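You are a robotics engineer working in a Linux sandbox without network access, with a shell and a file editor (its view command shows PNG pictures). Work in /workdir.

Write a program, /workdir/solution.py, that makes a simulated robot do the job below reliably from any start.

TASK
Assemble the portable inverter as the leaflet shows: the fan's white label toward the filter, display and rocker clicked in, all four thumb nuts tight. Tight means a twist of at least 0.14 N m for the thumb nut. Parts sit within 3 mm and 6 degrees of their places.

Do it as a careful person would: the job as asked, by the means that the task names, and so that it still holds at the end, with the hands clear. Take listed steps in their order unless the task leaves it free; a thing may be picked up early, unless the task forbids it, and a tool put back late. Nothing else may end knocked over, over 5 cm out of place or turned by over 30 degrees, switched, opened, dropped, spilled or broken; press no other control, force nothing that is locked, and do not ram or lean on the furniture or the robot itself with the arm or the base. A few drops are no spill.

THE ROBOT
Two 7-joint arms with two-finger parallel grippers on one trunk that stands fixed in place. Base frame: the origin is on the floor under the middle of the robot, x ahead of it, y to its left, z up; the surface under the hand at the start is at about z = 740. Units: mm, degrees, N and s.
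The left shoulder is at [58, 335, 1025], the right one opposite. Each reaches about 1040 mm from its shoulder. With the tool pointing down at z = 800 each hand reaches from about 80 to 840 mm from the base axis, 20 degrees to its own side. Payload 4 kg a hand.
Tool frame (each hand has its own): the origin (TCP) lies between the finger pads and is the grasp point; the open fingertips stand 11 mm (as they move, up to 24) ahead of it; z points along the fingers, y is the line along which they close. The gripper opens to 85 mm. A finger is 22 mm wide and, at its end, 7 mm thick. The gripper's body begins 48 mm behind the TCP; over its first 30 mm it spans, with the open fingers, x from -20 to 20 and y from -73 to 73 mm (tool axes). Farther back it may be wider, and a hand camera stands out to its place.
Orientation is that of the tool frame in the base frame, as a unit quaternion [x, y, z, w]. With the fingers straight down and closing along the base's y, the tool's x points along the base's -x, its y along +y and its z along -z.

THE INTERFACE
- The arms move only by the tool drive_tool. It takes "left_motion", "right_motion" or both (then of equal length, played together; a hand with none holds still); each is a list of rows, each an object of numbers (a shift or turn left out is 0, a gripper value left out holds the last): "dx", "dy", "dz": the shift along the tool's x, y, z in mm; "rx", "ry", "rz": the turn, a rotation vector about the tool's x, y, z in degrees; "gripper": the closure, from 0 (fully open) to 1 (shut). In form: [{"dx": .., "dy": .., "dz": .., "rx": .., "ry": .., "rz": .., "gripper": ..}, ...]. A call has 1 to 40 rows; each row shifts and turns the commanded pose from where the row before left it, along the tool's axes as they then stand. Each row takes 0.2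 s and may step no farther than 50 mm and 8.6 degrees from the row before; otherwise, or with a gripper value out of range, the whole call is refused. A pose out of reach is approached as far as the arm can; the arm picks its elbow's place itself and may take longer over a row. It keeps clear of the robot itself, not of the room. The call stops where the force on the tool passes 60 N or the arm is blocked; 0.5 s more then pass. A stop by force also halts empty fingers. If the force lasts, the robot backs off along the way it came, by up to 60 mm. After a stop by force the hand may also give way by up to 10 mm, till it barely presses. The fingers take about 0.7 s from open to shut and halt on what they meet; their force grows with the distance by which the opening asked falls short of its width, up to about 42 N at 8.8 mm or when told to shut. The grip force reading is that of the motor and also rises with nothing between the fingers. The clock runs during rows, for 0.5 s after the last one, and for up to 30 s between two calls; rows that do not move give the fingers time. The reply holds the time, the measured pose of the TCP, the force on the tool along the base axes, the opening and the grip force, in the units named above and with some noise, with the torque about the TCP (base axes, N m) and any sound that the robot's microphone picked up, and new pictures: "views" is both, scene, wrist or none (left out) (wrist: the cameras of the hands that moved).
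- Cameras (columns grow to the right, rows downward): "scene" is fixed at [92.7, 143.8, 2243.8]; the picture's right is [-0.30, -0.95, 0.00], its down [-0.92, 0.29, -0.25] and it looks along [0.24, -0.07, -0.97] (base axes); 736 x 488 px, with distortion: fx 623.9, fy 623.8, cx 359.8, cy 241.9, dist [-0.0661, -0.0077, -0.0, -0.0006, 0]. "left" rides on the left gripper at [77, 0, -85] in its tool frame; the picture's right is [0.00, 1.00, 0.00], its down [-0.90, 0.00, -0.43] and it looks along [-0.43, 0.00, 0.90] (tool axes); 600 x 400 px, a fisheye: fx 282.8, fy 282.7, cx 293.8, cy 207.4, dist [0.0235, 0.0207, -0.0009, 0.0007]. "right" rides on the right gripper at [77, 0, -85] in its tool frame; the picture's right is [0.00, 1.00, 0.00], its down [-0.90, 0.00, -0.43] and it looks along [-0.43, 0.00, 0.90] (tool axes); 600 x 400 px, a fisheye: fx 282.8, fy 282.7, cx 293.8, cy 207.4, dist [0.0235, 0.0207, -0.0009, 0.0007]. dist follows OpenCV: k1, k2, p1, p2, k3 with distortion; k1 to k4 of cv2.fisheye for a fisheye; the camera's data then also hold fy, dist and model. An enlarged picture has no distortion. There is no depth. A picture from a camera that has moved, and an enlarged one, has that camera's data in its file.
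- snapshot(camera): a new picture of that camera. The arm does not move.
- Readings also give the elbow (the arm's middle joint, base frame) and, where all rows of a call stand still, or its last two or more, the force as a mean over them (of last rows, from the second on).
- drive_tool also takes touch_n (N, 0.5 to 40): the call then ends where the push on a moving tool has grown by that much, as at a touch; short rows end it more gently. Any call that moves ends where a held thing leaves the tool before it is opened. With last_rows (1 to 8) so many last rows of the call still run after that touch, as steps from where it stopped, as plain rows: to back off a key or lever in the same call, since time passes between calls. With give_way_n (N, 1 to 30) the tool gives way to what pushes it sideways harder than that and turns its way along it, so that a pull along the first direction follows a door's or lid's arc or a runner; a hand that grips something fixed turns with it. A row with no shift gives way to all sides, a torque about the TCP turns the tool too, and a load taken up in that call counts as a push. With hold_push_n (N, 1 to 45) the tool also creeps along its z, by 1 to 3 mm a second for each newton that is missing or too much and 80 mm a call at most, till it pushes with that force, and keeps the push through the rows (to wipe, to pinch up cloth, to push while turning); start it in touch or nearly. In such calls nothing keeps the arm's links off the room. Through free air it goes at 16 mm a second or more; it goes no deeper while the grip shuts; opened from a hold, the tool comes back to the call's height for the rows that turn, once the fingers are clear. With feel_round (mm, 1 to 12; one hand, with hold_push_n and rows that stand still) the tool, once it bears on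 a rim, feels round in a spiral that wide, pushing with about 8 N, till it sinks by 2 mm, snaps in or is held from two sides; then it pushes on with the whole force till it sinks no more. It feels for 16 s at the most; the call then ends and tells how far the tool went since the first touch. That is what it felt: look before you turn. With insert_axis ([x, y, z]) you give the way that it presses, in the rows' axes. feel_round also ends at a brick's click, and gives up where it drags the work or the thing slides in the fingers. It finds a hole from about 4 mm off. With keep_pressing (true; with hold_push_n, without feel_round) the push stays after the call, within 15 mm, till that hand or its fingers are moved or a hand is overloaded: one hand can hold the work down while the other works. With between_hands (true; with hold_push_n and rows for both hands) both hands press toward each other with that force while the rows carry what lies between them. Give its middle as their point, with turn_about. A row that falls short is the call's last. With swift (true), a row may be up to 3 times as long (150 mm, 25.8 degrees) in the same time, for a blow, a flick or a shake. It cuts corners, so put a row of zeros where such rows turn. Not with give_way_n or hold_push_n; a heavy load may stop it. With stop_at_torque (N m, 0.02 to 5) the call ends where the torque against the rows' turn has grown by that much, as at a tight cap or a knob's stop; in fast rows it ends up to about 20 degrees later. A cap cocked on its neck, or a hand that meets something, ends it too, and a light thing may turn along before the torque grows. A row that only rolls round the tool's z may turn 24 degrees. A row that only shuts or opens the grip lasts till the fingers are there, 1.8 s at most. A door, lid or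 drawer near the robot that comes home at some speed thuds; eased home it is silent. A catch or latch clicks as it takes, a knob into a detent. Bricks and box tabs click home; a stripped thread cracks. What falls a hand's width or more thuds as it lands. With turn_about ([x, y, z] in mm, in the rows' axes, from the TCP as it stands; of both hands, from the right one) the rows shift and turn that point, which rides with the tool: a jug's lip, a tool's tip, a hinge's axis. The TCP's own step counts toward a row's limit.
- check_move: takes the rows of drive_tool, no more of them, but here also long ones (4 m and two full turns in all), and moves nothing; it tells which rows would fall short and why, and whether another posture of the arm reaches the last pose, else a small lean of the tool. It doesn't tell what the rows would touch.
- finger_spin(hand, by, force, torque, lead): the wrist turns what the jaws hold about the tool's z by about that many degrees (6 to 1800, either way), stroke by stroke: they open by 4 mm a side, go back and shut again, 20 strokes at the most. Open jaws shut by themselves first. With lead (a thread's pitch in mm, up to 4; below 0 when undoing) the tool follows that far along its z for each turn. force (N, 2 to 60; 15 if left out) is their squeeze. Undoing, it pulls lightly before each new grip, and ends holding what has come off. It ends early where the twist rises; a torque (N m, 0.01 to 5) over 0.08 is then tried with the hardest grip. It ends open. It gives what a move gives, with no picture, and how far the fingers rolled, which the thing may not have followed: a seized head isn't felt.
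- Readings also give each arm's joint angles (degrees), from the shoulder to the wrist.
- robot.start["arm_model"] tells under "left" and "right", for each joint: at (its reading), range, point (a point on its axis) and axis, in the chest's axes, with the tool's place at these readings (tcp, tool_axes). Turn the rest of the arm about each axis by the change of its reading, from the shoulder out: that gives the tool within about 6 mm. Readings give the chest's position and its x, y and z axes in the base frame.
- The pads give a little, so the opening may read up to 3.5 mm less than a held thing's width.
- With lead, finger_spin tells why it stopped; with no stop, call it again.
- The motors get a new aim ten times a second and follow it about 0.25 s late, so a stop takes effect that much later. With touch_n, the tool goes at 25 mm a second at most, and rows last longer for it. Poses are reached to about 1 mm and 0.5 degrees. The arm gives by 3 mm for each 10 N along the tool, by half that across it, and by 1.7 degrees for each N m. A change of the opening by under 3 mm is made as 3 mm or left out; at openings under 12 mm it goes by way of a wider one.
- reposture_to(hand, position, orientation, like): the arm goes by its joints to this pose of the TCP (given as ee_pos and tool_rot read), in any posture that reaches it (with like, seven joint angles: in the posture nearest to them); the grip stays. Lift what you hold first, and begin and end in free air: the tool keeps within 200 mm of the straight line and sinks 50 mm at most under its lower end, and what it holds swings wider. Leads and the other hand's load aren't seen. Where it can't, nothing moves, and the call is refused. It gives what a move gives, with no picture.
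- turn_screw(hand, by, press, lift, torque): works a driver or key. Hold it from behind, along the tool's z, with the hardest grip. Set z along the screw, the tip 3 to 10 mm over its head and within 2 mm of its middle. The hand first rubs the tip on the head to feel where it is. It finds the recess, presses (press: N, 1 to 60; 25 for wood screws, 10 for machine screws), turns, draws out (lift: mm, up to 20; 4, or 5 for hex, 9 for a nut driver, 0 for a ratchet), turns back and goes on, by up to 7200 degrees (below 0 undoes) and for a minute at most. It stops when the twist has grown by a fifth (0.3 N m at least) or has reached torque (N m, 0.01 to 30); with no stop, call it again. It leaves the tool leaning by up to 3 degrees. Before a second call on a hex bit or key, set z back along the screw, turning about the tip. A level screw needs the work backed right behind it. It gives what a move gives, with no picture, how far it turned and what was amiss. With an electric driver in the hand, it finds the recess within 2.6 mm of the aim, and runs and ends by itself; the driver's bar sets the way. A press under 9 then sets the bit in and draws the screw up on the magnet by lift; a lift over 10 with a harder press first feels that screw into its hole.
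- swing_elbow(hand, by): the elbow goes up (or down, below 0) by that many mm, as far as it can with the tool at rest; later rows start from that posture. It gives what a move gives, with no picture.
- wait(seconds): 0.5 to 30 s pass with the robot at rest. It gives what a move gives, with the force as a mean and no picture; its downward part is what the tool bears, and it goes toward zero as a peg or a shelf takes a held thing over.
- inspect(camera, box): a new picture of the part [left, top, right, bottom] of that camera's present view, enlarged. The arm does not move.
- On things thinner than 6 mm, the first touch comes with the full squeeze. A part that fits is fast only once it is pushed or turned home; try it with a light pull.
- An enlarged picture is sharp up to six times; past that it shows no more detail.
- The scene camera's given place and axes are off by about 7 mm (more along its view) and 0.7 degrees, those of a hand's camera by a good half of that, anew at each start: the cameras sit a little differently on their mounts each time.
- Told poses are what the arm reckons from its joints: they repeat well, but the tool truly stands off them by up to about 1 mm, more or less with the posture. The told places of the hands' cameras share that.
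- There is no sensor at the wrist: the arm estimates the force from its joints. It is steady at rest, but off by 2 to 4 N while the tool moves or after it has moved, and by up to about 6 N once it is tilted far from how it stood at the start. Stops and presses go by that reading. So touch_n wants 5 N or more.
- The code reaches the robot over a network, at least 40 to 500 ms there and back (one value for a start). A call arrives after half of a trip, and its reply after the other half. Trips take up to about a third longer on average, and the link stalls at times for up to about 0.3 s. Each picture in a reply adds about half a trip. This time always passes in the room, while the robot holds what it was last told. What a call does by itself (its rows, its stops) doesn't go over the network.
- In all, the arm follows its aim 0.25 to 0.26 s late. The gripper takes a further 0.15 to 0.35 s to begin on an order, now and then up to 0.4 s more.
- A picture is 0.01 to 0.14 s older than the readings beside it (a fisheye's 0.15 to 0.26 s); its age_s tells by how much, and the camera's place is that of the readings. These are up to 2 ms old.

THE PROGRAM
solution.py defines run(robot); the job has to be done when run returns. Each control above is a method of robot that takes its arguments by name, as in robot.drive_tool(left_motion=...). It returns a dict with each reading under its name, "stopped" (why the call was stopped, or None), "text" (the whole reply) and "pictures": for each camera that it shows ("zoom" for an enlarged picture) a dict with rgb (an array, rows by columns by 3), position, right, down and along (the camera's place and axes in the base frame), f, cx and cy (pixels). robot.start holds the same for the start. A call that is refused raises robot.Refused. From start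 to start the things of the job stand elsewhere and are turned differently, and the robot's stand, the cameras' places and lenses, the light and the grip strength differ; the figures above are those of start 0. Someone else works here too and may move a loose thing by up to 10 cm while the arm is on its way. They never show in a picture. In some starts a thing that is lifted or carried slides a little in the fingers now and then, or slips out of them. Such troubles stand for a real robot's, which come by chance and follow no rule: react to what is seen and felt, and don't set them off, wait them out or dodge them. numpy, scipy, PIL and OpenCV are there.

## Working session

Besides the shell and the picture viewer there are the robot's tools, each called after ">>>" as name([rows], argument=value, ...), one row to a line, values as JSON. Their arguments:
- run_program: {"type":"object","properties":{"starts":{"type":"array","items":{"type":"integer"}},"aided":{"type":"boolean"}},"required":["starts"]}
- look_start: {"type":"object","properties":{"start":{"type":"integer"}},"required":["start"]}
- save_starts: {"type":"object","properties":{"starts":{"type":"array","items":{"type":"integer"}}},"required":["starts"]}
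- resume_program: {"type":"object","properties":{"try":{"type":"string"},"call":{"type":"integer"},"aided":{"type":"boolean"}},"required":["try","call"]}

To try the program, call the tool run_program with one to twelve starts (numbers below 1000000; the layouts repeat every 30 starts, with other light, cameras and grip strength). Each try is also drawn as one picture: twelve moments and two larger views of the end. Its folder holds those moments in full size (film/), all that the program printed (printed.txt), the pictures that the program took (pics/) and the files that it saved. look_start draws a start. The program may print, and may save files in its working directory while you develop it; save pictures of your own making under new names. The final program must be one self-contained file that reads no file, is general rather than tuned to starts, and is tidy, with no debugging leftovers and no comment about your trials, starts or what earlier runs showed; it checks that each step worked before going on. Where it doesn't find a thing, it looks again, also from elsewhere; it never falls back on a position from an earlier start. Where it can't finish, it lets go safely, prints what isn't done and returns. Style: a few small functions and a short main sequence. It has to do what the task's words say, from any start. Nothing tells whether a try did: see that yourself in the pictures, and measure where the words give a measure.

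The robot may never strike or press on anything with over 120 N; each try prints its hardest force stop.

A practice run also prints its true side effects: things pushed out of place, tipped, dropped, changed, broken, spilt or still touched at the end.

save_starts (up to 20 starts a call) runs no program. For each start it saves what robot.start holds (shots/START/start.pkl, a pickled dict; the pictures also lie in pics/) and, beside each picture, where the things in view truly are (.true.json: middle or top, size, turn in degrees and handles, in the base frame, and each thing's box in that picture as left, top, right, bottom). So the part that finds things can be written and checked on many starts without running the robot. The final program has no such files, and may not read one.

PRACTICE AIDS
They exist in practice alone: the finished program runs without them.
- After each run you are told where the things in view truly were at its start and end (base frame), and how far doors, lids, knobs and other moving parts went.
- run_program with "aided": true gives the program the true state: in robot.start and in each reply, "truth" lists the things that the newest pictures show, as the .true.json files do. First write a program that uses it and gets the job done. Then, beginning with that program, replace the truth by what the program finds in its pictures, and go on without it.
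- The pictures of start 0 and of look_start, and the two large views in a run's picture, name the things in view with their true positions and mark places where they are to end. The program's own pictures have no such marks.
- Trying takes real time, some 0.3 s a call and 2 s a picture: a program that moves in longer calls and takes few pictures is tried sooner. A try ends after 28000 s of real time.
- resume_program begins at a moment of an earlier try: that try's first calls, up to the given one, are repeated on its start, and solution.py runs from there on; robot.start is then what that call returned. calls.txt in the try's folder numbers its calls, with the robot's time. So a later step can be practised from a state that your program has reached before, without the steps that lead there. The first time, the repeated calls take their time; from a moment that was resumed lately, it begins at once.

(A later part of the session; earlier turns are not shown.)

>>> run_program(starts=[420,421,422,423,424,425,426,427,428,429])

```text
start 420: the program ran to its end; ended at 1754 s after 684 calls; force stops 0; side effects: none; picture: runs/055_start420/film.png
truly, at the start (base frame, mm): inverter chassis middle [554.0, 138.0, 786.0], turned 87.0 degrees; board rail middle [412.0, 138.0, 749.0], turned -87.0 degrees; board rail middle [334.0, 100.0, 749.0], turned 89.0 degrees; tested circuit board middle [404.0, 331.0, 764.0], turned -2.0 degrees; case fan middle [435.0, -29.0, 770.0], turned -77.0 degrees; air filter middle [568.0, -98.0, 777.0], turned -84.0 degrees; louvred end plate middle [420.0, -391.0, 750.0], turned -37.0 degrees; outlet end plate middle [562.0, -47.0, 785.0], turned -84.0 degrees; inverter cover middle [532.0, 483.0, 795.0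], turned -89.0 degrees; thumb nut middle [470.0, -88.0, 746.0], turned 20.0 degrees; thumb nut middle [425.0, -221.0, 746.0], turned -69.0 degrees; thumb nut middle [355.0, -143.0, 746.0], turned 72.0 degrees; thumb nut middle [645.0, -269.0, 746.0], turned 38.0 degrees; display module middle [488.0, -247.0, 749.0], turned 30.0 degrees; power rocker middle [353.0, -187.0, 751.0], turned -89.0 degrees; plate stand middle [568.0, -98.0, 758.0], turned -84.0 degrees
truly, at the end (base frame, mm): inverter chassis middle [555.0, 138.0, 786.0], turned 87.0 degrees; board rail middle [515.0, 133.0, 755.0], turned 87.0 degrees; board rail middle [593.0, 129.0, 755.0], turned -93.0 degrees; tested circuit board middle [555.0, 130.0, 778.0], turned -3.0 degrees; case fan middle [559.0, 234.0, 776.0], turned -157.0 degrees; air filter middle [560.0, 250.0, 776.0], turned -93.0 degrees; louvred end plate middle [561.0, 266.0, 784.0], turned 87.0 degrees; outlet end plate middle [549.0, 23.0, 784.0], turned 87.0 degrees; inverter cover middle [555.0, 138.0, 801.0], turned 87.0 degrees; thumb nut middle [511.0, 260.0, 830.0], turned -10.0 degrees; thumb nut middle [499.0, 22.0, 830.0], turned -93.0 degrees; thumb nut middle [610.0, 255.0, 830.0], turned 46.0 degrees; thumb nut middle [598.0, 17.0, 830.0], turned 46.0 degrees; display module middle [551.0, 58.0, 823.0], turned -93.0 degrees; power rocker middle [559.0, 218.0, 824.0], turned 87.0 degrees; plate stand middle [568.0, -98.0, 758.0], turned -84.0 degrees
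The inverter is assembled.

start 421: the program ran to its end; ended at 5385 s after 2100 calls; force stops 0; side effects: iv nut on the floor; picture: runs/055_start421/film.png
truly, at the start (base frame, mm): inverter chassis middle [645.0, -20.0, 786.0], turned 83.0 degrees; board rail middle [539.0, -79.0, 749.0], turned -86.0 degrees; board rail middle [472.0, -13.0, 749.0], turned -88.0 degrees; tested circuit board middle [468.0, 280.0, 764.0], turned -1.0 degrees; case fan middle [520.0, -237.0, 770.0], turned -75.0 degrees; air filter middle [637.0, -277.0, 777.0], turned -94.0 degrees; louvred end plate middle [722.0, -271.0, 755.0], turned -4.0 degrees; outlet end plate middle [640.0, -225.0, 785.0], turned -94.0 degrees; inverter cover middle [657.0, 312.0, 795.0], turned 117.0 degrees; thumb nut middle [586.0, -509.0, 746.0], turned -3.0 degrees; thumb nut middle [721.0, -441.0, 746.0], turned -48.0 degrees; thumb nut middle [512.0, -477.0, 746.0], turned -74.0 degrees; thumb nut middle [517.0, -404.0, 746.0], turned 130.0 degrees; display module middle [527.0, -546.0, 749.0], turned -8.0 degrees; power rocker middle [501.0, -322.0, 751.0], turned -120.0 degrees; plate stand middle [637.0, -277.0, 758.0], turned -94.0 degrees
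truly, at the end (base frame, mm): inverter chassis middle [645.0, -21.0, 786.0], turned 83.0 degrees; board rail middle [605.0, -24.0, 755.0], turned 83.0 degrees; board rail middle [683.0, -33.0, 755.0], turned -97.0 degrees; tested circuit board middle [643.0, -29.0, 778.0], turned -7.0 degrees; case fan middle [656.0, 75.0, 776.0], turned -162.0 degrees; air filter middle [658.0, 91.0, 776.0], turned -97.0 degrees; louvred end plate middle [659.0, 107.0, 784.0], turned 83.0 degrees; outlet end plate middle [631.0, -135.0, 784.0], turned 83.0 degrees; inverter cover middle [645.0, -21.0, 801.0], turned 83.0 degrees; thumb nut middle [708.0, 92.0, 830.0], turned -24.0 degrees; thumb nut middle [680.0, -145.0, 830.0], turned -73.0 degrees; thumb nut middle [-57.0, -237.0, 6.0], turned -25.0 degrees; thumb nut middle [610.0, 103.0, 830.0], turned 102.0 degrees; display module middle [636.0, -100.0, 823.0], turned -97.0 degrees; power rocker middle [655.0, 59.0, 824.0], turned -97.0 degrees; plate stand middle [637.0, -277.0, 758.0], turned -94.0 degrees
Trouble: the louvre is not where it should be
Trouble: the nut slipped from the fingers
Trouble: the nut is not in sight
Trouble: the nut is not in sight
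Trouble: the nut is not in sight
Trouble: the nut is not in sight
Trouble: the nut is not in sight
Trouble: the nut is not in sight
Trouble: the nut is not in sight
Trouble: the nut is not in sight
Not done: nut

start 422: the program ran to its end; ended at 2140 s after 835 calls; force stops 0; side effects: none; picture: runs/055_start422/film.png
truly, at the start (base frame, mm): inverter chassis middle [523.0, -58.0, 786.0], turned -95.0 degrees; board rail middle [425.0, -9.0, 749.0], turned 88.0 degrees; board rail middle [359.0, -57.0, 749.0], turned 75.0 degrees; tested circuit board middle [427.0, 268.0, 764.0], turned 133.0 degrees; case fan middle [391.0, -234.0, 770.0], turned -98.0 degrees; air filter middle [593.0, -305.0, 777.0], turned -86.0 degrees; louvred end plate middle [506.0, -312.0, 754.0], turned -176.0 degrees; outlet end plate middle [590.0, -253.0, 785.0], turned -86.0 degrees; inverter cover middle [601.0, 277.0, 795.0], turned -89.0 degrees; thumb nut middle [425.0, -481.0, 746.0], turned 63.0 degrees; thumb nut middle [375.0, -363.0, 746.0], turned 21.0 degrees; thumb nut middle [636.0, -21.0, 746.0], turned -163.0 degrees; thumb nut middle [676.0, -90.0, 746.0], turned -143.0 degrees; display module middle [518.0, -469.0, 749.0], turned -109.0 degrees; power rocker middle [623.0, -455.0, 751.0], turned -159.0 degrees; plate stand middle [593.0, -305.0, 758.0], turned -86.0 degrees
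truly, at the end (base frame, mm): inverter chassis middle [523.0, -58.0, 786.0], turned -95.0 degrees; board rail middle [563.0, -53.0, 755.0], turned -95.0 degrees; board rail middle [485.0, -47.0, 755.0], turned 85.0 degrees; tested circuit board middle [524.0, -50.0, 778.0], turned 175.0 degrees; case fan middle [515.0, -154.0, 776.0], turned -25.0 degrees; air filter middle [514.0, -170.0, 776.0], turned -95.0 degrees; louvred end plate middle [513.0, -186.0, 784.0], turned -95.0 degrees; outlet end plate middle [533.0, 57.0, 784.0], turned -95.0 degrees; inverter cover middle [524.0, -58.0, 801.0], turned -95.0 degrees; thumb nut middle [583.0, 56.0, 830.0], turned 37.0 degrees; thumb nut middle [464.0, -173.0, 830.0], turned -5.0 degrees; thumb nut middle [484.0, 65.0, 830.0], turned 170.0 degrees; thumb nut middle [563.0, -181.0, 830.0], turned -170.0 degrees; display module middle [531.0, 22.0, 823.0], turned -95.0 degrees; power rocker middle [517.0, -138.0, 824.0], turned -95.0 degrees; plate stand middle [593.0, -305.0, 758.0], turned -86.0 degrees
Trouble: the board slipped from the fingers
Trouble: the board slipped from the fingers
Trouble: the board slipped from the fingers
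Trouble: the louvre is not where it should be
The inverter is assembled.

start 423: the program ran to its end; ended at 1909 s after 698 calls; force stops 0; side effects: none; picture: runs/055_start423/film.png
truly, at the start (base frame, mm): inverter chassis middle [529.0, -59.0, 786.0], turned -69.0 degrees; board rail middle [376.0, -56.0, 749.0], turned -81.0 degrees; board rail middle [291.0, -14.0, 749.0], turned 97.0 degrees; tested circuit board middle [359.0, 150.0, 764.0], turned 92.0 degrees; case fan middle [364.0, -260.0, 770.0], turned -94.0 degrees; air filter middle [489.0, -314.0, 777.0], turned -79.0 degrees; louvred end plate middle [536.0, -405.0, 755.0], turned -79.0 degrees; outlet end plate middle [479.0, -264.0, 785.0], turned -79.0 degrees; inverter cover middle [546.0, 313.0, 795.0], turned -99.0 degrees; thumb nut middle [477.0, -503.0, 746.0], turned -18.0 degrees; thumb nut middle [709.0, -304.0, 746.0], turned 176.0 degrees; thumb nut middle [277.0, -151.0, 746.0], turned -24.0 degrees; thumb nut middle [371.0, -388.0, 746.0], turned 134.0 degrees; display module middle [333.0, -199.0, 749.0], turned 10.0 degrees; power rocker middle [354.0, -519.0, 751.0], turned -155.0 degrees; plate stand middle [489.0, -314.0, 758.0], turned -79.0 degrees
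truly, at the end (base frame, mm): inverter chassis middle [529.0, -58.0, 786.0], turned -69.0 degrees; board rail middle [563.0, -37.0, 755.0], turned -69.0 degrees; board rail middle [489.0, -64.0, 755.0], turned 111.0 degrees; tested circuit board middle [525.0, -50.0, 778.0], turned -159.0 degrees; case fan middle [563.0, -148.0, 776.0], turned 46.0 degrees; air filter middle [569.0, -163.0, 776.0], turned -69.0 degrees; louvred end plate middle [574.0, -178.0, 784.0], turned -69.0 degrees; outlet end plate middle [488.0, 50.0, 784.0], turned -69.0 degrees; inverter cover middle [528.0, -57.0, 801.0], turned -69.0 degrees; thumb nut middle [533.0, 71.0, 830.0], turned -49.0 degrees; thumb nut middle [618.0, -152.0, 830.0], turned 150.0 degrees; thumb nut middle [440.0, 36.0, 830.0], turned -44.0 degrees; thumb nut middle [525.0, -187.0, 830.0], turned 101.0 degrees; display module middle [500.0, 17.0, 823.0], turned 111.0 degrees; power rocker middle [557.0, -132.0, 824.0], turned -70.0 degrees; plate stand middle [489.0, -315.0, 758.0], turned -79.0 degrees
Trouble: the rail is not where it should be
The inverter is assembled.

start 424: the program ran to its end; ended at 1761 s after 678 calls; force stops 0; side effects: none; picture: runs/055_start424/film.png
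truly, at the start (base frame, mm): inverter chassis middle [582.0, 87.0, 786.0], turned -70.0 degrees; board rail middle [443.0, 96.0, 749.0], turned -90.0 degrees; board rail middle [363.0, 94.0, 749.0], turned -101.0 degrees; tested circuit board middle [417.0, 404.0, 764.0], turned 41.0 degrees; case fan middle [452.0, -207.0, 770.0], turned -87.0 degrees; air filter middle [595.0, -203.0, 777.0], turned -91.0 degrees; louvred end plate middle [554.0, -369.0, 750.0], turned -85.0 degrees; outlet end plate middle [596.0, -152.0, 785.0], turned -91.0 degrees; inverter cover middle [618.0, 458.0, 795.0], turned 105.0 degrees; thumb nut middle [417.0, -261.0, 746.0], turned 85.0 degrees; thumb nut middle [685.0, -230.0, 746.0], turned -113.0 degrees; thumb nut middle [358.0, -351.0, 746.0], turned -167.0 degrees; thumb nut middle [370.0, -104.0, 746.0], turned -3.0 degrees; display module middle [445.0, -116.0, 749.0], turned -4.0 degrees; power rocker middle [415.0, -51.0, 751.0], turned 82.0 degrees; plate stand middle [595.0, -203.0, 758.0], turned -91.0 degrees
truly, at the end (base frame, mm): inverter chassis middle [582.0, 88.0, 786.0], turned -70.0 degrees; board rail middle [616.0, 109.0, 755.0], turned -70.0 degrees; board rail middle [542.0, 82.0, 755.0], turned 110.0 degrees; tested circuit board middle [579.0, 95.0, 778.0], turned -160.0 degrees; case fan middle [615.0, -2.0, 776.0], turned 48.0 degrees; air filter middle [621.0, -17.0, 776.0], turned -70.0 degrees; louvred end plate middle [627.0, -32.0, 784.0], turned -70.0 degrees; outlet end plate middle [542.0, 197.0, 784.0], turned -70.0 degrees; inverter cover middle [581.0, 87.0, 801.0], turned -70.0 degrees; thumb nut middle [577.0, -41.0, 830.0], turned 59.0 degrees; thumb nut middle [670.0, -6.0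, 830.0], turned -143.0 degrees; thumb nut middle [587.0, 217.0, 830.0], turned 158.0 degrees; thumb nut middle [494.0, 183.0, 830.0], turned -23.0 degrees; display module middle [553.0, 162.0, 823.0], turned 110.0 degrees; power rocker middle [609.0, 12.0, 824.0], turned 111.0 degrees; plate stand middle [595.0, -203.0, 758.0], turned -91.0 degrees
The inverter is assembled.

start 425: the program ran to its end; ended at 1720 s after 720 calls; force stops 0; side effects: none; picture: runs/055_start425/film.png
truly, at the start (base frame, mm): inverter chassis middle [627.0, 85.0, 786.0], turned -73.0 degrees; board rail middle [484.0, 108.0, 749.0], turned -101.0 degrees; board rail middle [397.0, 152.0, 749.0], turned -89.0 degrees; tested circuit board middle [457.0, 311.0, 764.0], turned -93.0 degrees; case fan middle [474.0, -95.0, 770.0], turned -96.0 degrees; air filter middle [633.0, -158.0, 777.0], turned -90.0 degrees; louvred end plate middle [500.0, -224.0, 750.0], turned -161.0 degrees; outlet end plate middle [633.0, -107.0, 785.0], turned -90.0 degrees; inverter cover middle [625.0, 515.0, 795.0], turned 59.0 degrees; thumb nut middle [620.0, -376.0, 746.0], turned 84.0 degrees; thumb nut middle [419.0, -242.0, 746.0], turned -149.0 degrees; thumb nut middle [722.0, -102.0, 746.0], turned -55.0 degrees; thumb nut middle [492.0, -406.0, 746.0], turned 92.0 degrees; display module middle [483.0, -18.0, 749.0], turned -167.0 degrees; power rocker middle [414.0, -31.0, 751.0], turned 68.0 degrees; plate stand middle [633.0, -158.0, 758.0], turned -90.0 degrees
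truly, at the end (base frame, mm): inverter chassis middle [608.0, 87.0, 786.0], turned -81.0 degrees; board rail middle [645.0, 101.0, 755.0], turned -81.0 degrees; board rail middle [569.0, 89.0, 755.0], turned 99.0 degrees; tested circuit board middle [607.0, 95.0, 778.0], turned -171.0 degrees; case fan middle [623.0, -8.0, 776.0], turned 39.0 degrees; air filter middle [626.0, -23.0, 776.0], turned -81.0 degrees; louvred end plate middle [628.0, -39.0, 784.0], turned -81.0 degrees; outlet end plate middle [591.0, 202.0, 784.0], turned -81.0 degrees; inverter cover middle [608.0, 88.0, 801.0], turned -81.0 degrees; thumb nut middle [578.0, -38.0, 830.0], turned 48.0 degrees; thumb nut middle [541.0, 197.0, 830.0], turned -179.0 degrees; thumb nut middle [676.0, -22.0, 830.0], turned -61.0 degrees; thumb nut middle [638.0, 213.0, 830.0], turned 56.0 degrees; display module middle [596.0, 167.0, 823.0], turned -81.0 degrees; power rocker middle [621.0, 9.0, 824.0], turned 99.0 degrees; plate stand middle [633.0, -158.0, 758.0], turned -90.0 degrees
The inverter is assembled.

start 426: the program ran to its end; ended at 1697 s after 665 calls; force stops 0; side effects: none; picture: runs/055_start426/film.png
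truly, at the start (base frame, mm): inverter chassis middle [514.0, 46.0, 786.0], turned -95.0 degrees; board rail middle [412.0, 48.0, 749.0], turned 83.0 degrees; board rail middle [353.0, 40.0, 749.0], turned 80.0 degrees; tested circuit board middle [372.0, 300.0, 764.0], turned -3.0 degrees; case fan middle [447.0, -169.0, 770.0], turned -56.0 degrees; air filter middle [600.0, -205.0, 777.0], turned -99.0 degrees; louvred end plate middle [423.0, -333.0, 744.0], turned -131.0 degrees; outlet end plate middle [607.0, -154.0, 785.0], turned -99.0 degrees; inverter cover middle [643.0, 392.0, 795.0], turned -14.0 degrees; thumb nut middle [320.0, -213.0, 746.0], turned 167.0 degrees; thumb nut middle [335.0, -91.0, 746.0], turned -123.0 degrees; thumb nut middle [389.0, -397.0, 746.0], turned 131.0 degrees; thumb nut middle [394.0, -226.0, 746.0], turned -44.0 degrees; display module middle [577.0, -339.0, 749.0], turned 100.0 degrees; power rocker middle [648.0, 30.0, 751.0], turned -158.0 degrees; plate stand middle [600.0, -205.0, 758.0], turned -99.0 degrees
truly, at the end (base frame, mm): inverter chassis middle [514.0, 46.0, 786.0], turned -95.0 degrees; board rail middle [554.0, 51.0, 755.0], turned -95.0 degrees; board rail middle [476.0, 57.0, 755.0], turned 85.0 degrees; tested circuit board middle [515.0, 54.0, 778.0], turned 175.0 degrees; case fan middle [505.0, -50.0, 776.0], turned 27.0 degrees; air filter middle [504.0, -66.0, 776.0], turned -94.0 degrees; louvred end plate middle [503.0, -82.0, 784.0], turned -95.0 degrees; outlet end plate middle [524.0, 161.0, 784.0], turned -95.0 degrees; inverter cover middle [514.0, 46.0, 801.0], turned -95.0 degrees; thumb nut middle [454.0, -69.0, 830.0], turned 118.0 degrees; thumb nut middle [474.0, 168.0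, 830.0], turned -145.0 degrees; thumb nut middle [573.0, 160.0, 830.0], turned 100.0 degrees; thumb nut middle [553.0, -77.0, 830.0], turned -69.0 degrees; display module middle [521.0, 126.0, 823.0], turned 85.0 degrees; power rocker middle [508.0, -34.0, 824.0], turned 85.0 degrees; plate stand middle [600.0, -205.0, 758.0], turned -99.0 degrees
The inverter is assembled.

start 427: the program ran to its end; ended at 1967 s after 727 calls; force stops 0; side effects: none; picture: runs/055_start427/film.png
truly, at the start (base frame, mm): inverter chassis middle [570.0, 121.0, 786.0], turned -105.0 degrees; board rail middle [430.0, 143.0, 749.0], turned 88.0 degrees; board rail middle [358.0, 58.0, 749.0], turned 74.0 degrees; tested circuit board middle [388.0, 383.0, 764.0], turned 159.0 degrees; case fan middle [405.0, -102.0, 770.0], turned -91.0 degrees; air filter middle [561.0, -140.0, 777.0], turned -102.0 degrees; louvred end plate middle [568.0, -246.0, 755.0], turned -102.0 degrees; outlet end plate middle [571.0, -90.0, 785.0], turned -102.0 degrees; inverter cover middle [562.0, 439.0, 795.0], turned 89.0 degrees; thumb nut middle [663.0, -214.0, 746.0], turned -23.0 degrees; thumb nut middle [462.0, -336.0, 746.0], turned -121.0 degrees; thumb nut middle [426.0, 12.0, 746.0], turned 64.0 degrees; thumb nut middle [350.0, -159.0, 746.0], turned 147.0 degrees; display module middle [434.0, -212.0, 749.0], turned -88.0 degrees; power rocker middle [484.0, -434.0, 751.0], turned -8.0 degrees; plate stand middle [561.0, -140.0, 758.0], turned -102.0 degrees
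truly, at the end (base frame, mm): inverter chassis middle [570.0, 122.0, 786.0], turned -105.0 degrees; board rail middle [610.0, 119.0, 755.0], turned -105.0 degrees; board rail middle [535.0, 140.0, 755.0], turned 75.0 degrees; tested circuit board middle [573.0, 129.0, 778.0], turned 165.0 degrees; case fan middle [545.0, 30.0, 776.0], turned 18.0 degrees; air filter middle [541.0, 14.0, 776.0], turned -105.0 degrees; louvred end plate middle [537.0, -2.0, 784.0], turned -105.0 degrees; outlet end plate middle [601.0, 234.0, 784.0], turned -105.0 degrees; inverter cover middle [571.0, 122.0, 801.0], turned -105.0 degrees; thumb nut middle [491.0, 20.0, 830.0], turned -23.0 degrees; thumb nut middle [649.0, 224.0, 830.0], turned -156.0 degrees; thumb nut middle [587.0, -6.0, 830.0], turned 37.0 degrees; thumb nut middle [554.0, 250.0, 830.0], turned 126.0 degrees; display module middle [592.0, 199.0, 823.0], turned -105.0 degrees; power rocker middle [550.0, 44.0, 824.0], turned 75.0 degrees; plate stand middle [561.0, -140.0, 758.0], turned -102.0 degrees
The inverter is assembled.

start 428: the program ran to its end; ended at 2020 s after 733 calls; force stops 0; side effects: none; picture: runs/055_start428/film.png
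truly, at the start (base frame, mm): inverter chassis middle [617.0, 84.0, 786.0], turned 123.0 degrees; board rail middle [470.0, 96.0, 749.0], turned -91.0 degrees; board rail middle [400.0, 163.0, 749.0], turned -65.0 degrees; tested circuit board middle [478.0, 414.0, 764.0], turned 146.0 degrees; case fan middle [404.0, 27.0, 770.0], turned -71.0 degrees; air filter middle [633.0, -158.0, 777.0], turned -90.0 degrees; louvred end plate middle [580.0, -319.0, 750.0], turned 60.0 degrees; outlet end plate middle [633.0, -107.0, 785.0], turned -90.0 degrees; inverter cover middle [658.0, 457.0, 795.0], turned -81.0 degrees; thumb nut middle [383.0, -127.0, 746.0], turned -114.0 degrees; thumb nut middle [483.0, -99.0, 746.0], turned 67.0 degrees; thumb nut middle [811.0, -199.0, 746.0], turned 40.0 degrees; thumb nut middle [499.0, -144.0, 746.0], turned 168.0 degrees; display module middle [413.0, -228.0, 749.0], turned -36.0 degrees; power rocker middle [472.0, -423.0, 751.0], turned 4.0 degrees; plate stand middle [633.0, -158.0, 758.0], turned -90.0 degrees
truly, at the end (base frame, mm): inverter chassis middle [594.0, 84.0, 786.0], turned 109.0 degrees; board rail middle [559.0, 64.0, 755.0], turned 109.0 degrees; board rail middle [633.0, 90.0, 755.0], turned -71.0 degrees; tested circuit board middle [596.0, 77.0, 778.0], turned 19.0 degrees; case fan middle [562.0, 175.0, 776.0], turned -175.0 degrees; air filter middle [557.0, 190.0, 776.0], turned -71.0 degrees; louvred end plate middle [552.0, 206.0, 784.0], turned 109.0 degrees; outlet end plate middle [632.0, -25.0, 784.0], turned 109.0 degrees; inverter cover middle [594.0, 85.0, 801.0], turned 109.0 degrees; thumb nut middle [602.0, 213.0, 830.0], turned -157.0 degrees; thumb nut middle [508.0, 181.0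, 830.0], turned 31.0 degrees; thumb nut middle [586.0, -44.0, 830.0], turned 64.0 degrees; thumb nut middle [679.0, -12.0, 830.0], turned 131.0 degrees; display module middle [620.0, 10.0, 823.0], turned -71.0 degrees; power rocker middle [567.0, 161.0, 824.0], turned -71.0 degrees; plate stand middle [633.0, -158.0, 758.0], turned -90.0 degrees
The inverter is assembled.

start 429: the program ran to its end; ended at 2203 s after 907 calls; force stops 0; side effects: none; picture: runs/055_start429/film.png
truly, at the start (base frame, mm): inverter chassis middle [624.0, 49.0, 786.0], turned 89.0 degrees; board rail middle [459.0, -76.0, 749.0], turned 87.0 degrees; board rail middle [472.0, 145.0, 749.0], turned 84.0 degrees; tested circuit board middle [504.0, 354.0, 764.0], turned -11.0 degrees; case fan middle [518.0, -157.0, 770.0], turned -85.0 degrees; air filter middle [698.0, -214.0, 777.0], turned -96.0 degrees; louvred end plate middle [528.0, -329.0, 750.0], turned 120.0 degrees; outlet end plate middle [703.0, -163.0, 785.0], turned -96.0 degrees; inverter cover middle [725.0, 383.0, 795.0], turned 18.0 degrees; thumb nut middle [554.0, -449.0, 746.0], turned -156.0 degrees; thumb nut middle [429.0, -307.0, 746.0], turned -135.0 degrees; thumb nut middle [518.0, 48.0, 746.0], turned 1.0 degrees; thumb nut middle [721.0, -368.0, 746.0], turned 60.0 degrees; display module middle [580.0, -229.0, 749.0], turned 42.0 degrees; power rocker middle [652.0, -346.0, 751.0], turned 43.0 degrees; plate stand middle [698.0, -214.0, 758.0], turned -96.0 degrees
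truly, at the end (base frame, mm): inverter chassis middle [620.0, 51.0, 786.0], turned 88.0 degrees; board rail middle [659.0, 42.0, 755.0], turned -92.0 degrees; board rail middle [581.0, 44.0, 755.0], turned 88.0 degrees; tested circuit board middle [621.0, 43.0, 778.0], turned -2.0 degrees; case fan middle [623.0, 146.0, 776.0], turned -158.0 degrees; air filter middle [623.0, 163.0, 776.0], turned -92.0 degrees; louvred end plate middle [624.0, 179.0, 784.0], turned 88.0 degrees; outlet end plate middle [617.0, -65.0, 784.0], turned 88.0 degrees; inverter cover middle [621.0, 50.0, 801.0], turned 88.0 degrees; thumb nut middle [567.0, -67.0, 830.0], turned 173.0 degrees; thumb nut middle [673.0, 168.0, 830.0], turned -165.0 degrees; thumb nut middle [574.0, 171.0, 830.0], turned 7.0 degrees; thumb nut middle [666.0, -70.0, 830.0], turned 58.0 degrees; display module middle [618.0, -30.0, 823.0], turned -92.0 degrees; power rocker middle [623.0, 130.0, 824.0], turned 88.0 degrees; plate stand middle [698.0, -214.0, 758.0], turned -96.0 degrees
Trouble: the rail is not where it should be
Trouble: the board slipped from the fingers
The inverter is assembled.
```

```bash
cd /workdir; ls runs/055_start421 | head; wc -l runs/055_start421/calls.txt; grep -n "finger_spin" runs/055_start421/calls.txt | head -30; grep -n -i "left the\|slip\|thud" runs/055_start421/calls.txt | head
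```

```text
calls.txt
film
film.png
pics
printed.txt
solution.py
2100 runs/055_start421/calls.txt
607:607 1006.7 s finger_spin
608:608 1078.1 s finger_spin
609:609 1117.3 s finger_spin
610:610 1128.8 s finger_spin
650:650 1242.5 s finger_spin
651:651 1313.4 s finger_spin
652:652 1352.0 s finger_spin
653:653 1364.4 s finger_spin
915:915 1984.8 s finger_spin
916:916 2056.3 s finger_spin
917:917 2104.8 s finger_spin
918:918 2116.3 s finger_spin
```

View /workdir/runs/055_start421/film.png

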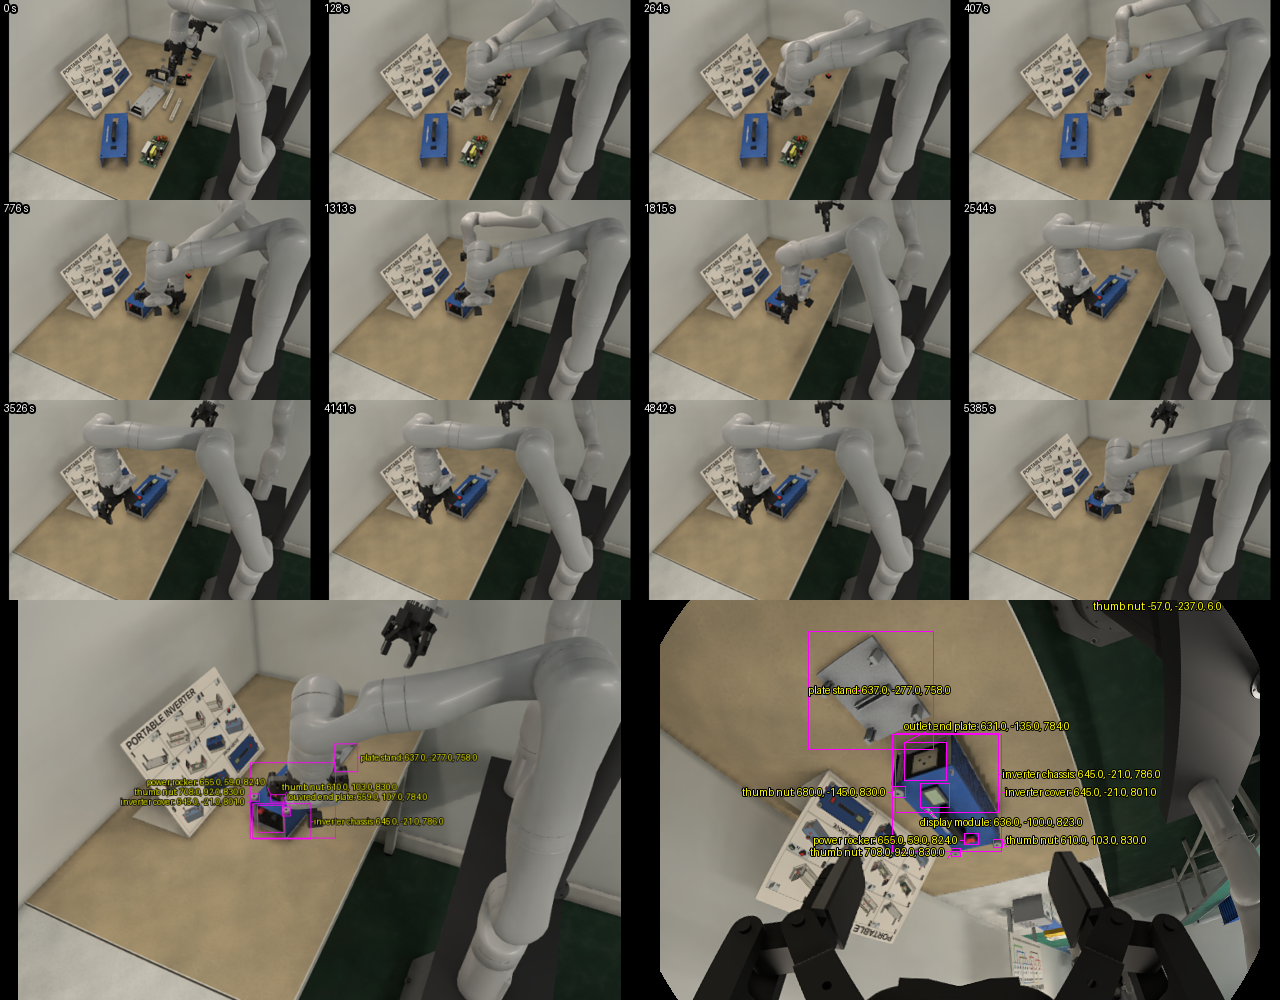

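```bash
cd /workdir && sed -n 653,705p runs/055_start421/calls.txt | cut -c1-200; ls runs/055_start421/pics | wc -l;  ls runs/055_start421/pics | head -5; ls runs/055_start421/pics | tail -3
```

```text
653 1364.4 s finger_spin
654 1365.6 s drive_tool
655 1366.8 s drive_tool
656 1368.2 s drive_tool
657 1369.3 s wait
658 1369.4 s inspect
659 1370.6 s wait
660 1370.7 s inspect
661 1373.5 s drive_tool
662 1376.3 s reposture_to
663 1377.5 s wait
664 1377.5 s inspect
665 1379.2 s drive_tool
666 1381.0 s drive_tool
667 1382.0 s wait
668 1382.2 s inspect
669 1383.2 s drive_tool
670 1385.2 s drive_tool
671 1386.4 s drive_tool
672 1388.0 s drive_tool
673 1389.6 s drive_tool
674 1392.9 s reposture_to
675 1394.0 s wait
676 1394.1 s inspect
677 1396.5 s drive_tool
678 1398.9 s drive_tool
679 1400.1 s drive_tool
680 1401.3 s drive_tool
681 1404.0 s drive_tool
682 1407.3 s reposture_to
683 1408.9 s drive_tool
684 1411.8 s reposture_to
685 1412.9 s wait
686 1413.0 s inspect
687 1414.8 s drive_tool
688 1416.6 s drive_tool
689 1417.7 s wait
690 1417.8 s inspect
691 1418.9 s drive_tool
692 1420.8 s drive_tool
693 1422.0 s drive_tool
694 1423.6 s drive_tool
695 1425.2 s drive_tool
696 1428.2 s reposture_to
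697 1430.0 s drive_tool
698 1434.2 s reposture_to
699 1438.0 s reposture_to
700 1439.3 s reposture_to
701 1440.4 s wait
702 1440.5 s inspect
703 1443.0 s reposture_to
704 1444.2 s wait
705 1444.2 s inspect
1324
000_left.json
000_left.png
000_right.json
000_right.png
000_scene.json
996_zoom.png
999_zoom.json
999_zoom.png
```

```bash
cd /workdir && cat src/f_bench.py
```

```text
# ---------------------------------------------------------------- the bench

CRUISE_Z = TABLE_Z + 140  # hands and loads travel above this
SEEN, LIKELY, SURE, PLAIN = 0.3, 0.42, 0.5, 0.6  # levels of support
MIDDLE = (430, 0)  # where both arms reach well
LARGE = 90  # things over this radius may reach beyond the table that is in sight
SURVEY_OFFSETS = (0, 0), (30, -40), (-50, -25)
SURVEY_PLACES = {"right": [(400, -330), (520, -240), (400, -60)], "left": [(400, 430), (520, 260), (400, 110)]}
PLATE_SLOTS = [shift(55.1 * a, 0, 7) @ way for a in SIDES for way in HALF_TURN]
STAND_SLOTS = {"filter": [shift(z=7)], "outlet": PLATE_SLOTS, "louvre": PLATE_SLOTS}


@dataclass(eq=False)
class Thing:
    name: str
    shape: Shape
    pose: np.ndarray = None
    last: np.ndarray = None  # its pose before it was lost
    doubted: bool = False
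    sought_at: tuple = ()  # places looked at since it was lost

    @property
    def centre(self):
        return apply(self.pose, self.shape.middle)

    def lose(self):
        self.pose, self.last, self.doubted, self.sought_at = None, self.pose, False, ()


class Bench:
    """The arms, and what is known of the things on the table and of the room round it."""

    def __init__(self, robot):
        self.clicks = []  # heard lately
        self.arms = [Arm(robot, "right", -1, self.clicks), Arm(robot, "left", 1, self.clicks)]
        shapes = [("chassis", chassis_shape()), ("cover", cover_shape()), ("board", board_shape()),
                  ("stand", stand_shape()), ("filter", filter_shape()), ("outlet", outlet_shape()),
                  ("louvre", louvre_shape()), *[("rail", rail_shape())] * 2, ("fan", fan_shape()),
                  ("display", module_shape(22.85, 20, (18.07, 11.06), 19.2, "dull", "mint")),
                  ("rocker", module_shape(12.25, 9.3, (7.6, 11.95), 21.7, "shade", "red")),
                  *[("nut", nut_shape())] * 4]
        self.things = [Thing(name, shape) for name, shape in shapes]
        self.chassis, self.first_place = self.things[0], None
        self.table, self.room = Shape(), []
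        self.table.solid((0, 1300), span(900), (0, TABLE_Z))
        self.open_table, self.inland = np.zeros((2, *GRID.shape[:2]), bool)
        self.wall_y = None
        self.missed = []  # poses of the tool at which a grip failed
        self.offsets = itertools.cycle(SURVEY_OFFSETS)

    def named(self, name):
        return [thing for thing in self.things if thing.name == name]

    def missing(self):
        return [thing for thing in self.things if thing.pose is None]

    def other(self, arm):
        return self.arms[arm is self.arms[0]]

    def holder(self, thing):
        return next((arm for arm in self.arms if arm.load is thing), None)

    def pairs(self, *without):
        return [(thing.pose, thing.shape) for thing in self.things if thing.pose is not None and thing not in without]

    def gap_to_chassis(self, thing):
        chassis = self.chassis
        return math.inf if chassis.pose is None else gap(thing.pose, thing.shape, [(chassis.pose, chassis.shape)])

    def build_in(self, thing, place):
        """Makes a part one with the chassis; the cover's lines, colours and handle take over from what it hides."""
        self.things.remove(thing)
        inner, whole = self.chassis.shape, self.chassis.shape.joined(thing.shape, place)
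        if thing.name == "cover":
            whole.marks = thing.shape.marks + np.pad(place[:3, 3], (0, 7))
            whole.colours = [""] * len(inner.colours) + thing.shape.colours
            whole.pinches = [replace(pinch, point=apply(place, pinch.point)) for pinch in thing.shape.pinches]
        self.chassis.shape = whole

    # ---- moving about

    def drawn_in(self, arm, pose, inward=0.0):
        """The pose drawn toward the arm's home, as far as asked or needed to reach it."""
        homeward = np.subtract((430, 230 * arm.sign), pose[:2, 3])
        poses = (shift(*homeward * share) @ pose for share in np.arange(inward, 1.01, 0.03))
        return next((drawn for drawn in poses if arm.posture(drawn) is not None), pose)

    def raised(self, arm, pose, inward=0.0, level=CRUISE_Z):
        """The pose lifted till hand and load are over a level."""
        lowest = min(apply(body, shape.corners)[:, 2].min() for body, shape in arm.bodies(pose))
        return self.drawn_in(arm, shift(z=max(0.0, level - lowest)) @ pose, inward)

    def swings(self, arm, first, last):
        """Where a swing between two poses may start and end, direct ones first; higher up where it tips a load."""
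        tips = arm.load and arccos(first[2, :3] @ last[2, :3]) > 25
        detours = sorted(itertools.product((0, 0.25, 0.6, 1), repeat=2), key=sum)
        for level, inwards in itertools.product((CRUISE_Z + 70, CRUISE_Z) if tips else (CRUISE_Z,), detours):
            start, end = self.raised(arm, first, inwards[0], level), self.raised(arm, last, inwards[1], level)
            if level == CRUISE_Z or arm.strain(first, start) + arm.strain(end, last) < math.inf:
                yield start, end

    def swing_gap(self, arm, start, end):
        """The least clearance on the way between two poses."""
        first, last = arm.posture(start), arm.posture(end)
        if last is None:
            return -math.inf
        obstacles = self.pairs(arm.load) + self.room + self.other(arm).bodies()
        return min(gap(*body, obstacles, 20) for joints in np.linspace(arm.joints if first is None else first, last, 16)
                   for body in arm.bodies(arm.pose_at(joints)))

    def travel(self, arm, pose):
        """Takes the hand to cruising height over a pose, by the most direct way that is clear."""
        def go_straight(stop):
            if apart(stop, arm.aim)[0] > 3:
                arm.move_to(stop)

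        first, last, ways = self.raised(arm, arm.aim), self.raised(arm, pose), []
        for start, end in self.swings(arm, first, last):
            ways.append((self.swing_gap(arm, start, end), start, end))
            if ways[-1][0] > 15:
                break
        clearance, start, end = max(ways, key=lambda way: way[0])
        if clearance < 0:
            raise Trouble(f"the {arm.side} arm has no clear way")
        go_straight(first)
        go_straight(start)
        if max(apart(end, arm.aim)) > 1:
            arm.swing_to(end)
        go_straight(last)

    def park(self, arm):
        if apart(arm.aim, arm.parking)[0] > 3:
            self.travel(arm, arm.parking)
        if not arm.load:
            arm.open_to(85)

    def choose_parking(self, arm):
        """A place at the arm's own side, from where its camera watches the chassis."""
        x, y, z = self.chassis.centre
        place = max(x - 230, 330), max(y + 390 * arm.sign, self.wall_y + 140), z + 330
        sight = self.chassis.centre - place
        arm.parking = arm.camera_at(place, heading(sight), arccos(-unit(sight)[2]))

    def overlook(self, arm, point, earlier):
        """Takes the hand to where its camera looks down on a point, from another side than the earlier views."""
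        def effort(pose):
            joints, eye = arm.posture(pose), (pose @ arm.mount)[:3, 3]
            if joints is None or gap(pose, hand_shape(85), self.room + self.other(arm).bodies()) < 10:
                return math.inf
            blocked = any(hidden(point[None], eye, *pair, 5)[0] for pair in self.pairs())
            spreads = [arccos(unit((eye - point)[:2]) @ unit((view.eye - point)[:2])) for view in earlier]
            sameness = 100 - min([100, *spreads])
            return np.abs(joints - arm.joints).max() + 2 * arccos(-pose[2, 2]) + 250 * blocked + 4 * sameness

        poses = [arm.camera_at(point + (turn(z=yaw) @ turn(y=-slant))[:3, 2] * 300, yaw, slant)
                 for yaw in range(0, 360, 20) for slant in (25, 40)]
        self.travel(arm, min(poses, key=effort))

    # ---- looking

    def sweep_poses(self, arm, offset):
        askew = math.copysign(26, arm.joints[6] * arm.sign)  # the wrist can't point the camera at the shoulder
        ahead = 0 if self.chassis.pose is None else np.clip(self.chassis.centre[0] - 570, 0, 90)
        places = np.add(SURVEY_PLACES[arm.side], (offset[0] + ahead, offset[1] * arm.sign))
        return [arm.camera_at((*place, 1190), heading(place - arm.shoulder[:2]) + askew, 20) for place in places]

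    def sweep(self, arm, offset):
        """Wide views of the arm's half of the table."""
        views = []
        for pose in self.sweep_poses(arm, offset):
            self.travel(arm, pose)
            views.append(arm.inspect(WIDE_BOX))
            if arm.load:
                views[-1].block(*arm.bodies()[1])
        if arm.table_tint is None:
            arm.table_tint = table_tint(views)
        for view in views:
            view.table_tint = arm.table_tint
        return views

    def close_views(self, arm, point, sides, *radii):
        """For each radius, views of a point from so many sides."""
        series = [[] for _ in radii]
        for _ in range(sides):
            self.overlook(arm, point, series[0])
            for views, radius in zip(series, radii):
                views.append(arm.view(point, radius))
        return series

    def calibrate(self, arm, views):
        """Finds the camera's true place on the hand, and corrects the views for it."""
        chassis = self.chassis
        guess = self.search(chassis, Survey(views), LIKELY).pose if chassis.pose is None else chassis.pose
        if guess is None:
            raise Trouble("the chassis is not in sight")
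        close, = self.close_views(arm, apply(guess, chassis.shape.middle), 2, 160)
        chassis.pose = None
        pads = [arm.inspect(box, with_fingers=True) for box in PAD_BOXES]
        arm.mount_error, chassis.pose = mount_error(pads, arm.pose, close, chassis.shape, guess), guess
        for view in views:
            view.pose = view.pose @ arm.mount_error

    def spans(self, thing, pose, mm):
        """How far to look for a thing; one that stands or lies square stays so."""
        shape, size = thing.shape, np.ptp(thing.shape.corners, 0)
        if (pose[2, 2] if shape.rocks else np.abs(pose[2, :3]).max()) > 1 - 1e-9:
            return flat(mm, min(15, 40 * mm / shape.radius))
        return mm, mm, mm, *np.minimum(30, 130 * mm / np.sqrt(size @ size - size ** 2))

    def check(self, thing, views, pose, mm):
        if thing.shape.round and self.chassis.pose is not None:  # so that some grips lie level, and along the chassis
            level = self.chassis.pose[:3, 0] if abs(pose[2, 2]) > 0.9 else np.cross(pose[:3, 2], (0, 0, 1))
            pose = pose @ turn(z=heading(level @ pose[:3, :3]))
        found = recognise(views, thing.shape, pose, self.spans(thing, pose, mm), self.pairs(thing))
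        if thing is self.chassis and self.first_place is not None and apart(found.pose, self.first_place)[1] > 90:
            found.pose = found.pose @ turn(z=180)  # its ends look much alike under the cover
        lost, middle = thing.pose is None and thing.last is not None, apply(found.pose, [thing.shape.middle])
        strayed = lost and math.dist(found.pose[:2, 3], thing.last[:2, 3]) > 250
        offshore = thing.shape.radius < LARGE and at_cells(self.inland, middle)[0] < 0.5
        return Fit(found.pose, found.support * (0.75 if strayed else 1) * (0.7 if offshore else 1))

    def search(self, thing, survey, least, ways=None):
        """Looks for a thing in the stand, then lying on the table in so many of its ways."""
        taken, shape = footprint(self.pairs(thing)), thing.shape
        self.map_table(survey)
        bays = 51 if thing.last is None else 9  # where things not yet found cut into the table's edge
        barred = ~ndimage.grey_closing(np.pad(self.inland, 30), bays)[30:-30, 30:-30] & (shape.radius < LARGE)
        stand, best = self.named("stand")[0], Fit(None, least)
        slots = [stand.pose @ slot for slot in STAND_SLOTS.get(thing.name, []) if stand.pose is not None]
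        for guesses in [slots, *(survey.guesses(shape, rest, taken, barred) for rest in shape.rests[:ways])]:
            for guess in guesses:
                found = self.check(thing, survey.views, guess, 2 if guesses is slots else max(8, shape.radius / 5))
                if guesses is slots or gap(found.pose, shape, self.pairs(thing)) > -4:
                    best = max(best, found)
                if best.support > PLAIN:
                    break
            if best.support > SURE:
                break
        return best

    def map_table(self, survey):
        """Adds to the open table the cells seen bare or under things, and to the inland all that they enclose."""
        lying, bare = self.pairs(*(arm.load for arm in self.arms)), survey.bare > 0.5
        self.open_table |= ndimage.binary_opening(bare, iterations=3) | footprint(lying, 12)
        shore = ndimage.binary_propagation(self.open_table, mask=bare)
        shore[np.argmax(shore.mean(1) > 0.3)] = shore.any(0)  # parts may lie over the front edge
        self.inland |= ndimage.binary_fill_holes(shore)

    def map_room(self, survey):
        """Takes all beyond the open table for the leaning leaflet, and its right edge for a wall."""
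        self.map_table(survey)
        table, ys, wall, beyond = self.open_table, GRID[0, :, 1], Shape(), Shape()
        edge = np.where(table, GRID[..., 0], 0).max(0) * (table.sum(0) > 30)
        self.wall_y, leaning = ys[np.flatnonzero(edge)[0]], shift(z=TABLE_Z) @ turn(y=28)
        wall.solid((0, 1300), (-900, self.wall_y + 5), (0, 2000))
        for i in range(0, len(ys), 10):
            x, y, z = apply(inverse(leaning), (edge[i:i + 10].min() - 3, ys[i], TABLE_Z))
            beyond.solid((x, x + 1300), (y, y + 10 * CELL), (z, z + 310))
        self.room = [(np.eye(4), wall), (leaning, beyond)]

    def restfulness(self, pose, shape):
        """From 0 to 1, how well a shape at this pose would rest on the table or on other things."""
        corners = apply(pose, shape.corners)
        inland = at_cells(self.inland, corners) > 0.5
        over_table, over_things = corners[inland, 2].min(initial=math.inf) - TABLE_Z, gap(pose, shape, self.pairs())
        sunk = max((-over_table - 1 - shape.radius / 50) / 10, (-over_things - 2) / 30)
        floating = (min(over_table, over_things) - 3) / 10
        return max(0.0, 1 - max(0.0, sunk, floating))

    def landings(self, thing):
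        """Poses in which a lost thing would come down on others, straight below first, then to either side."""
        below = [*self.pairs(), (np.eye(4), self.table)]
        for aside in (0, 20, -20, 40, -40) if thing.last is not None else ():
            pose = shift(*aside * turn(z=heading(thing.last[:, 0]))[:2, 1]) @ thing.last
            while gap(shift(z=-3) @ pose, thing.shape, below) > -2.5 and pose[2, 3] > TABLE_Z:
                pose = shift(z=-2) @ pose
            yield pose

    def search_fallen(self, thing, views, guesses, around, reach):
        """Looks in close views round a place for a thing that lies anyhow, also on others."""
        def in_view(pose):
            return math.dist(apply(pose, shape.middle)[:2], around[:2]) < reach

        def check(pose, mm, doubt=0.06):
            found = self.check(thing, views, pose, mm)
            return Fit(found.pose, found.support * self.restfulness(found.pose, shape) * in_view(found.pose) - doubt)

        shape, lying = thing.shape, self.search(thing, Survey(views), SEEN).pose
        landings = list(filter(in_view, self.landings(thing)))
        fits = [check(guess, 12, 0) for guess in (*guesses, *landings[:1], lying) if guess is not None]
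        if max(fits, default=Fit(None, 0.0)).support < 0.7:
            oddities = Oddities(views, shape, self.pairs(), self.inland)
            askew = [check(guess, 12) for guess in landings]
            for _, spot in oddities.spots(1, around, reach):
                fits.append(check(shape.lying(shape.rests[0], *spot[:2]), 6, 0))
                askew += [check(guess, 6) for guess in oddities.poses(spot)]
            askew += [check(found.pose, 14) for found in sorted(askew)[-4:]]
            askew += [check(guess, 8) for found in sorted(askew)[-1:] for guess in shape.alike(found.pose)]
            fits += askew + [check(found.pose, 4) for found in sorted(askew)[-2:]]
        return max(fits, default=Fit(None, 0.0))

    def best_hint(self, thing, views, guess):
        """Where to look next for a missing thing: where it was, where it seems to be, or where something looks odd."""
        oddities = Oddities(views, thing.shape, self.pairs(), self.inland)
        if thing.last is None:
            hints = [*oddities.spots(12, MIDDLE, 2000)]
        else:
            was = np.minimum(apply(thing.last, thing.shape.middle), (np.inf, np.inf, TABLE_Z + 40))
            hints = [(PLAIN, was), *oddities.spots(12, was, 300)]
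        if guess.pose is not None:
            hints.append((guess.support, apply(guess.pose, thing.shape.middle)))
        worths = [worth * 0.25 ** sum(math.dist(spot, other) < 30 for other in thing.sought_at)
                  for worth, spot in hints]
        return hints[np.argmax(worths)][1] if hints else None

    def hunt(self, thing, views):
        """Looks from three sides wherever there is a hint of a missing thing; returns its pose or None."""
        best, radius = Fit(None, LIKELY), thing.shape.radius
        for _ in range(4):
            guess = self.search(thing, Survey(views), SEEN)
            spot = self.best_hint(thing, views, guess)
            if spot is None:
                break
            arm = self.arms[int(spot[1] > 0)]
            thing.sought_at += spot,
            with contextlib.suppress(Trouble):
                wide, sharp = self.close_views(arm, spot, 3, 190, 1.5 * radius + 40)
                views[6:] = views[6:][-12:] + wide  # the first sweeps and the newest views are kept
                guesses = guess.pose, best.pose
                best = max(best, self.search_fallen(thing, sharp, guesses, spot, radius / 2 + 35))
            self.park(arm)
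            if best.support > SURE:
                break
        return best.pose

    def veiled(self, chassis):
        """Whether the loose cover is, or last was, where it may hide the chassis."""
        poses = (cover.last if cover.pose is None else cover.pose for cover in self.named("cover"))
        return any(pose is not None and math.dist(pose[:2, 3], chassis.pose[:2, 3]) < 140 for pose in poses)

    def identify(self, views):
        """Finds the plain cases first, then the rest with a closer look."""
        survey = Survey(views)
        self.map_table(survey)
        for thing in self.things:
            if thing.pose is None and thing.last is None:
                thing.pose = self.search(thing, survey, SURE, ways=1).pose
            elif thing.pose is not None and not self.holder(thing):
                found = self.check(thing, views, thing.pose, 12)
                if found.support > SURE and not thing.doubted:
                    thing.pose = found.pose
                elif thing is not self.chassis or not self.veiled(thing):
                    thing.lose()
        self.map_room(survey)
        for thing in self.missing():
            thing.pose = self.hunt(thing, views)
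        self.map_room(survey)

    def survey(self):
        """Finds all things anew; for those that are missing it looks again from elsewhere."""
        views = []
        for arm in self.arms:
            arm.parking = self.sweep_poses(arm, (0, 0))[0]
            self.park(arm)
        for offset in itertools.islice(self.offsets, 2):
            for arm in reversed(self.arms):
                swept = self.sweep(arm, offset)
                if not arm.mount_error[:3, 3].any():
                    self.calibrate(arm, swept)
                self.park(arm)
                views += swept
            self.identify(views)
            if not self.missing():
                break
        if self.chassis.pose is None:
            raise Trouble("the chassis is not in sight")
        if self.first_place is None:
            self.first_place = self.chassis.pose
        for arm in self.arms:
            self.choose_parking(arm)

    def refit(self, thing, views, *spans, pivot=None):
        """Measures a thing that should be about where it was, within the first spans that do."""
        shape, others, best = thing.shape, self.pairs(thing), Fit(None, LIKELY)
        twins = shape.twins if abs(thing.pose[2, 0]) < 0.7 else []  # a face that looks up may gleam like a label
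        for some in spans:
            for guess in (thing.pose, *(thing.pose @ twin for twin in twins)):
                found = fit(views, shape, guess, some, others, pivot)
                support = found.support * likeness(views, shape, found.pose, others) ** 0.5
                best = max(best, Fit(found.pose, support - 0.1 * (guess is not thing.pose)))
            if best.support > PLAIN:
                break
        if best.pose is None:
            raise Trouble(f"the {thing.name} is not where it should be")
        thing.pose = best.pose
```

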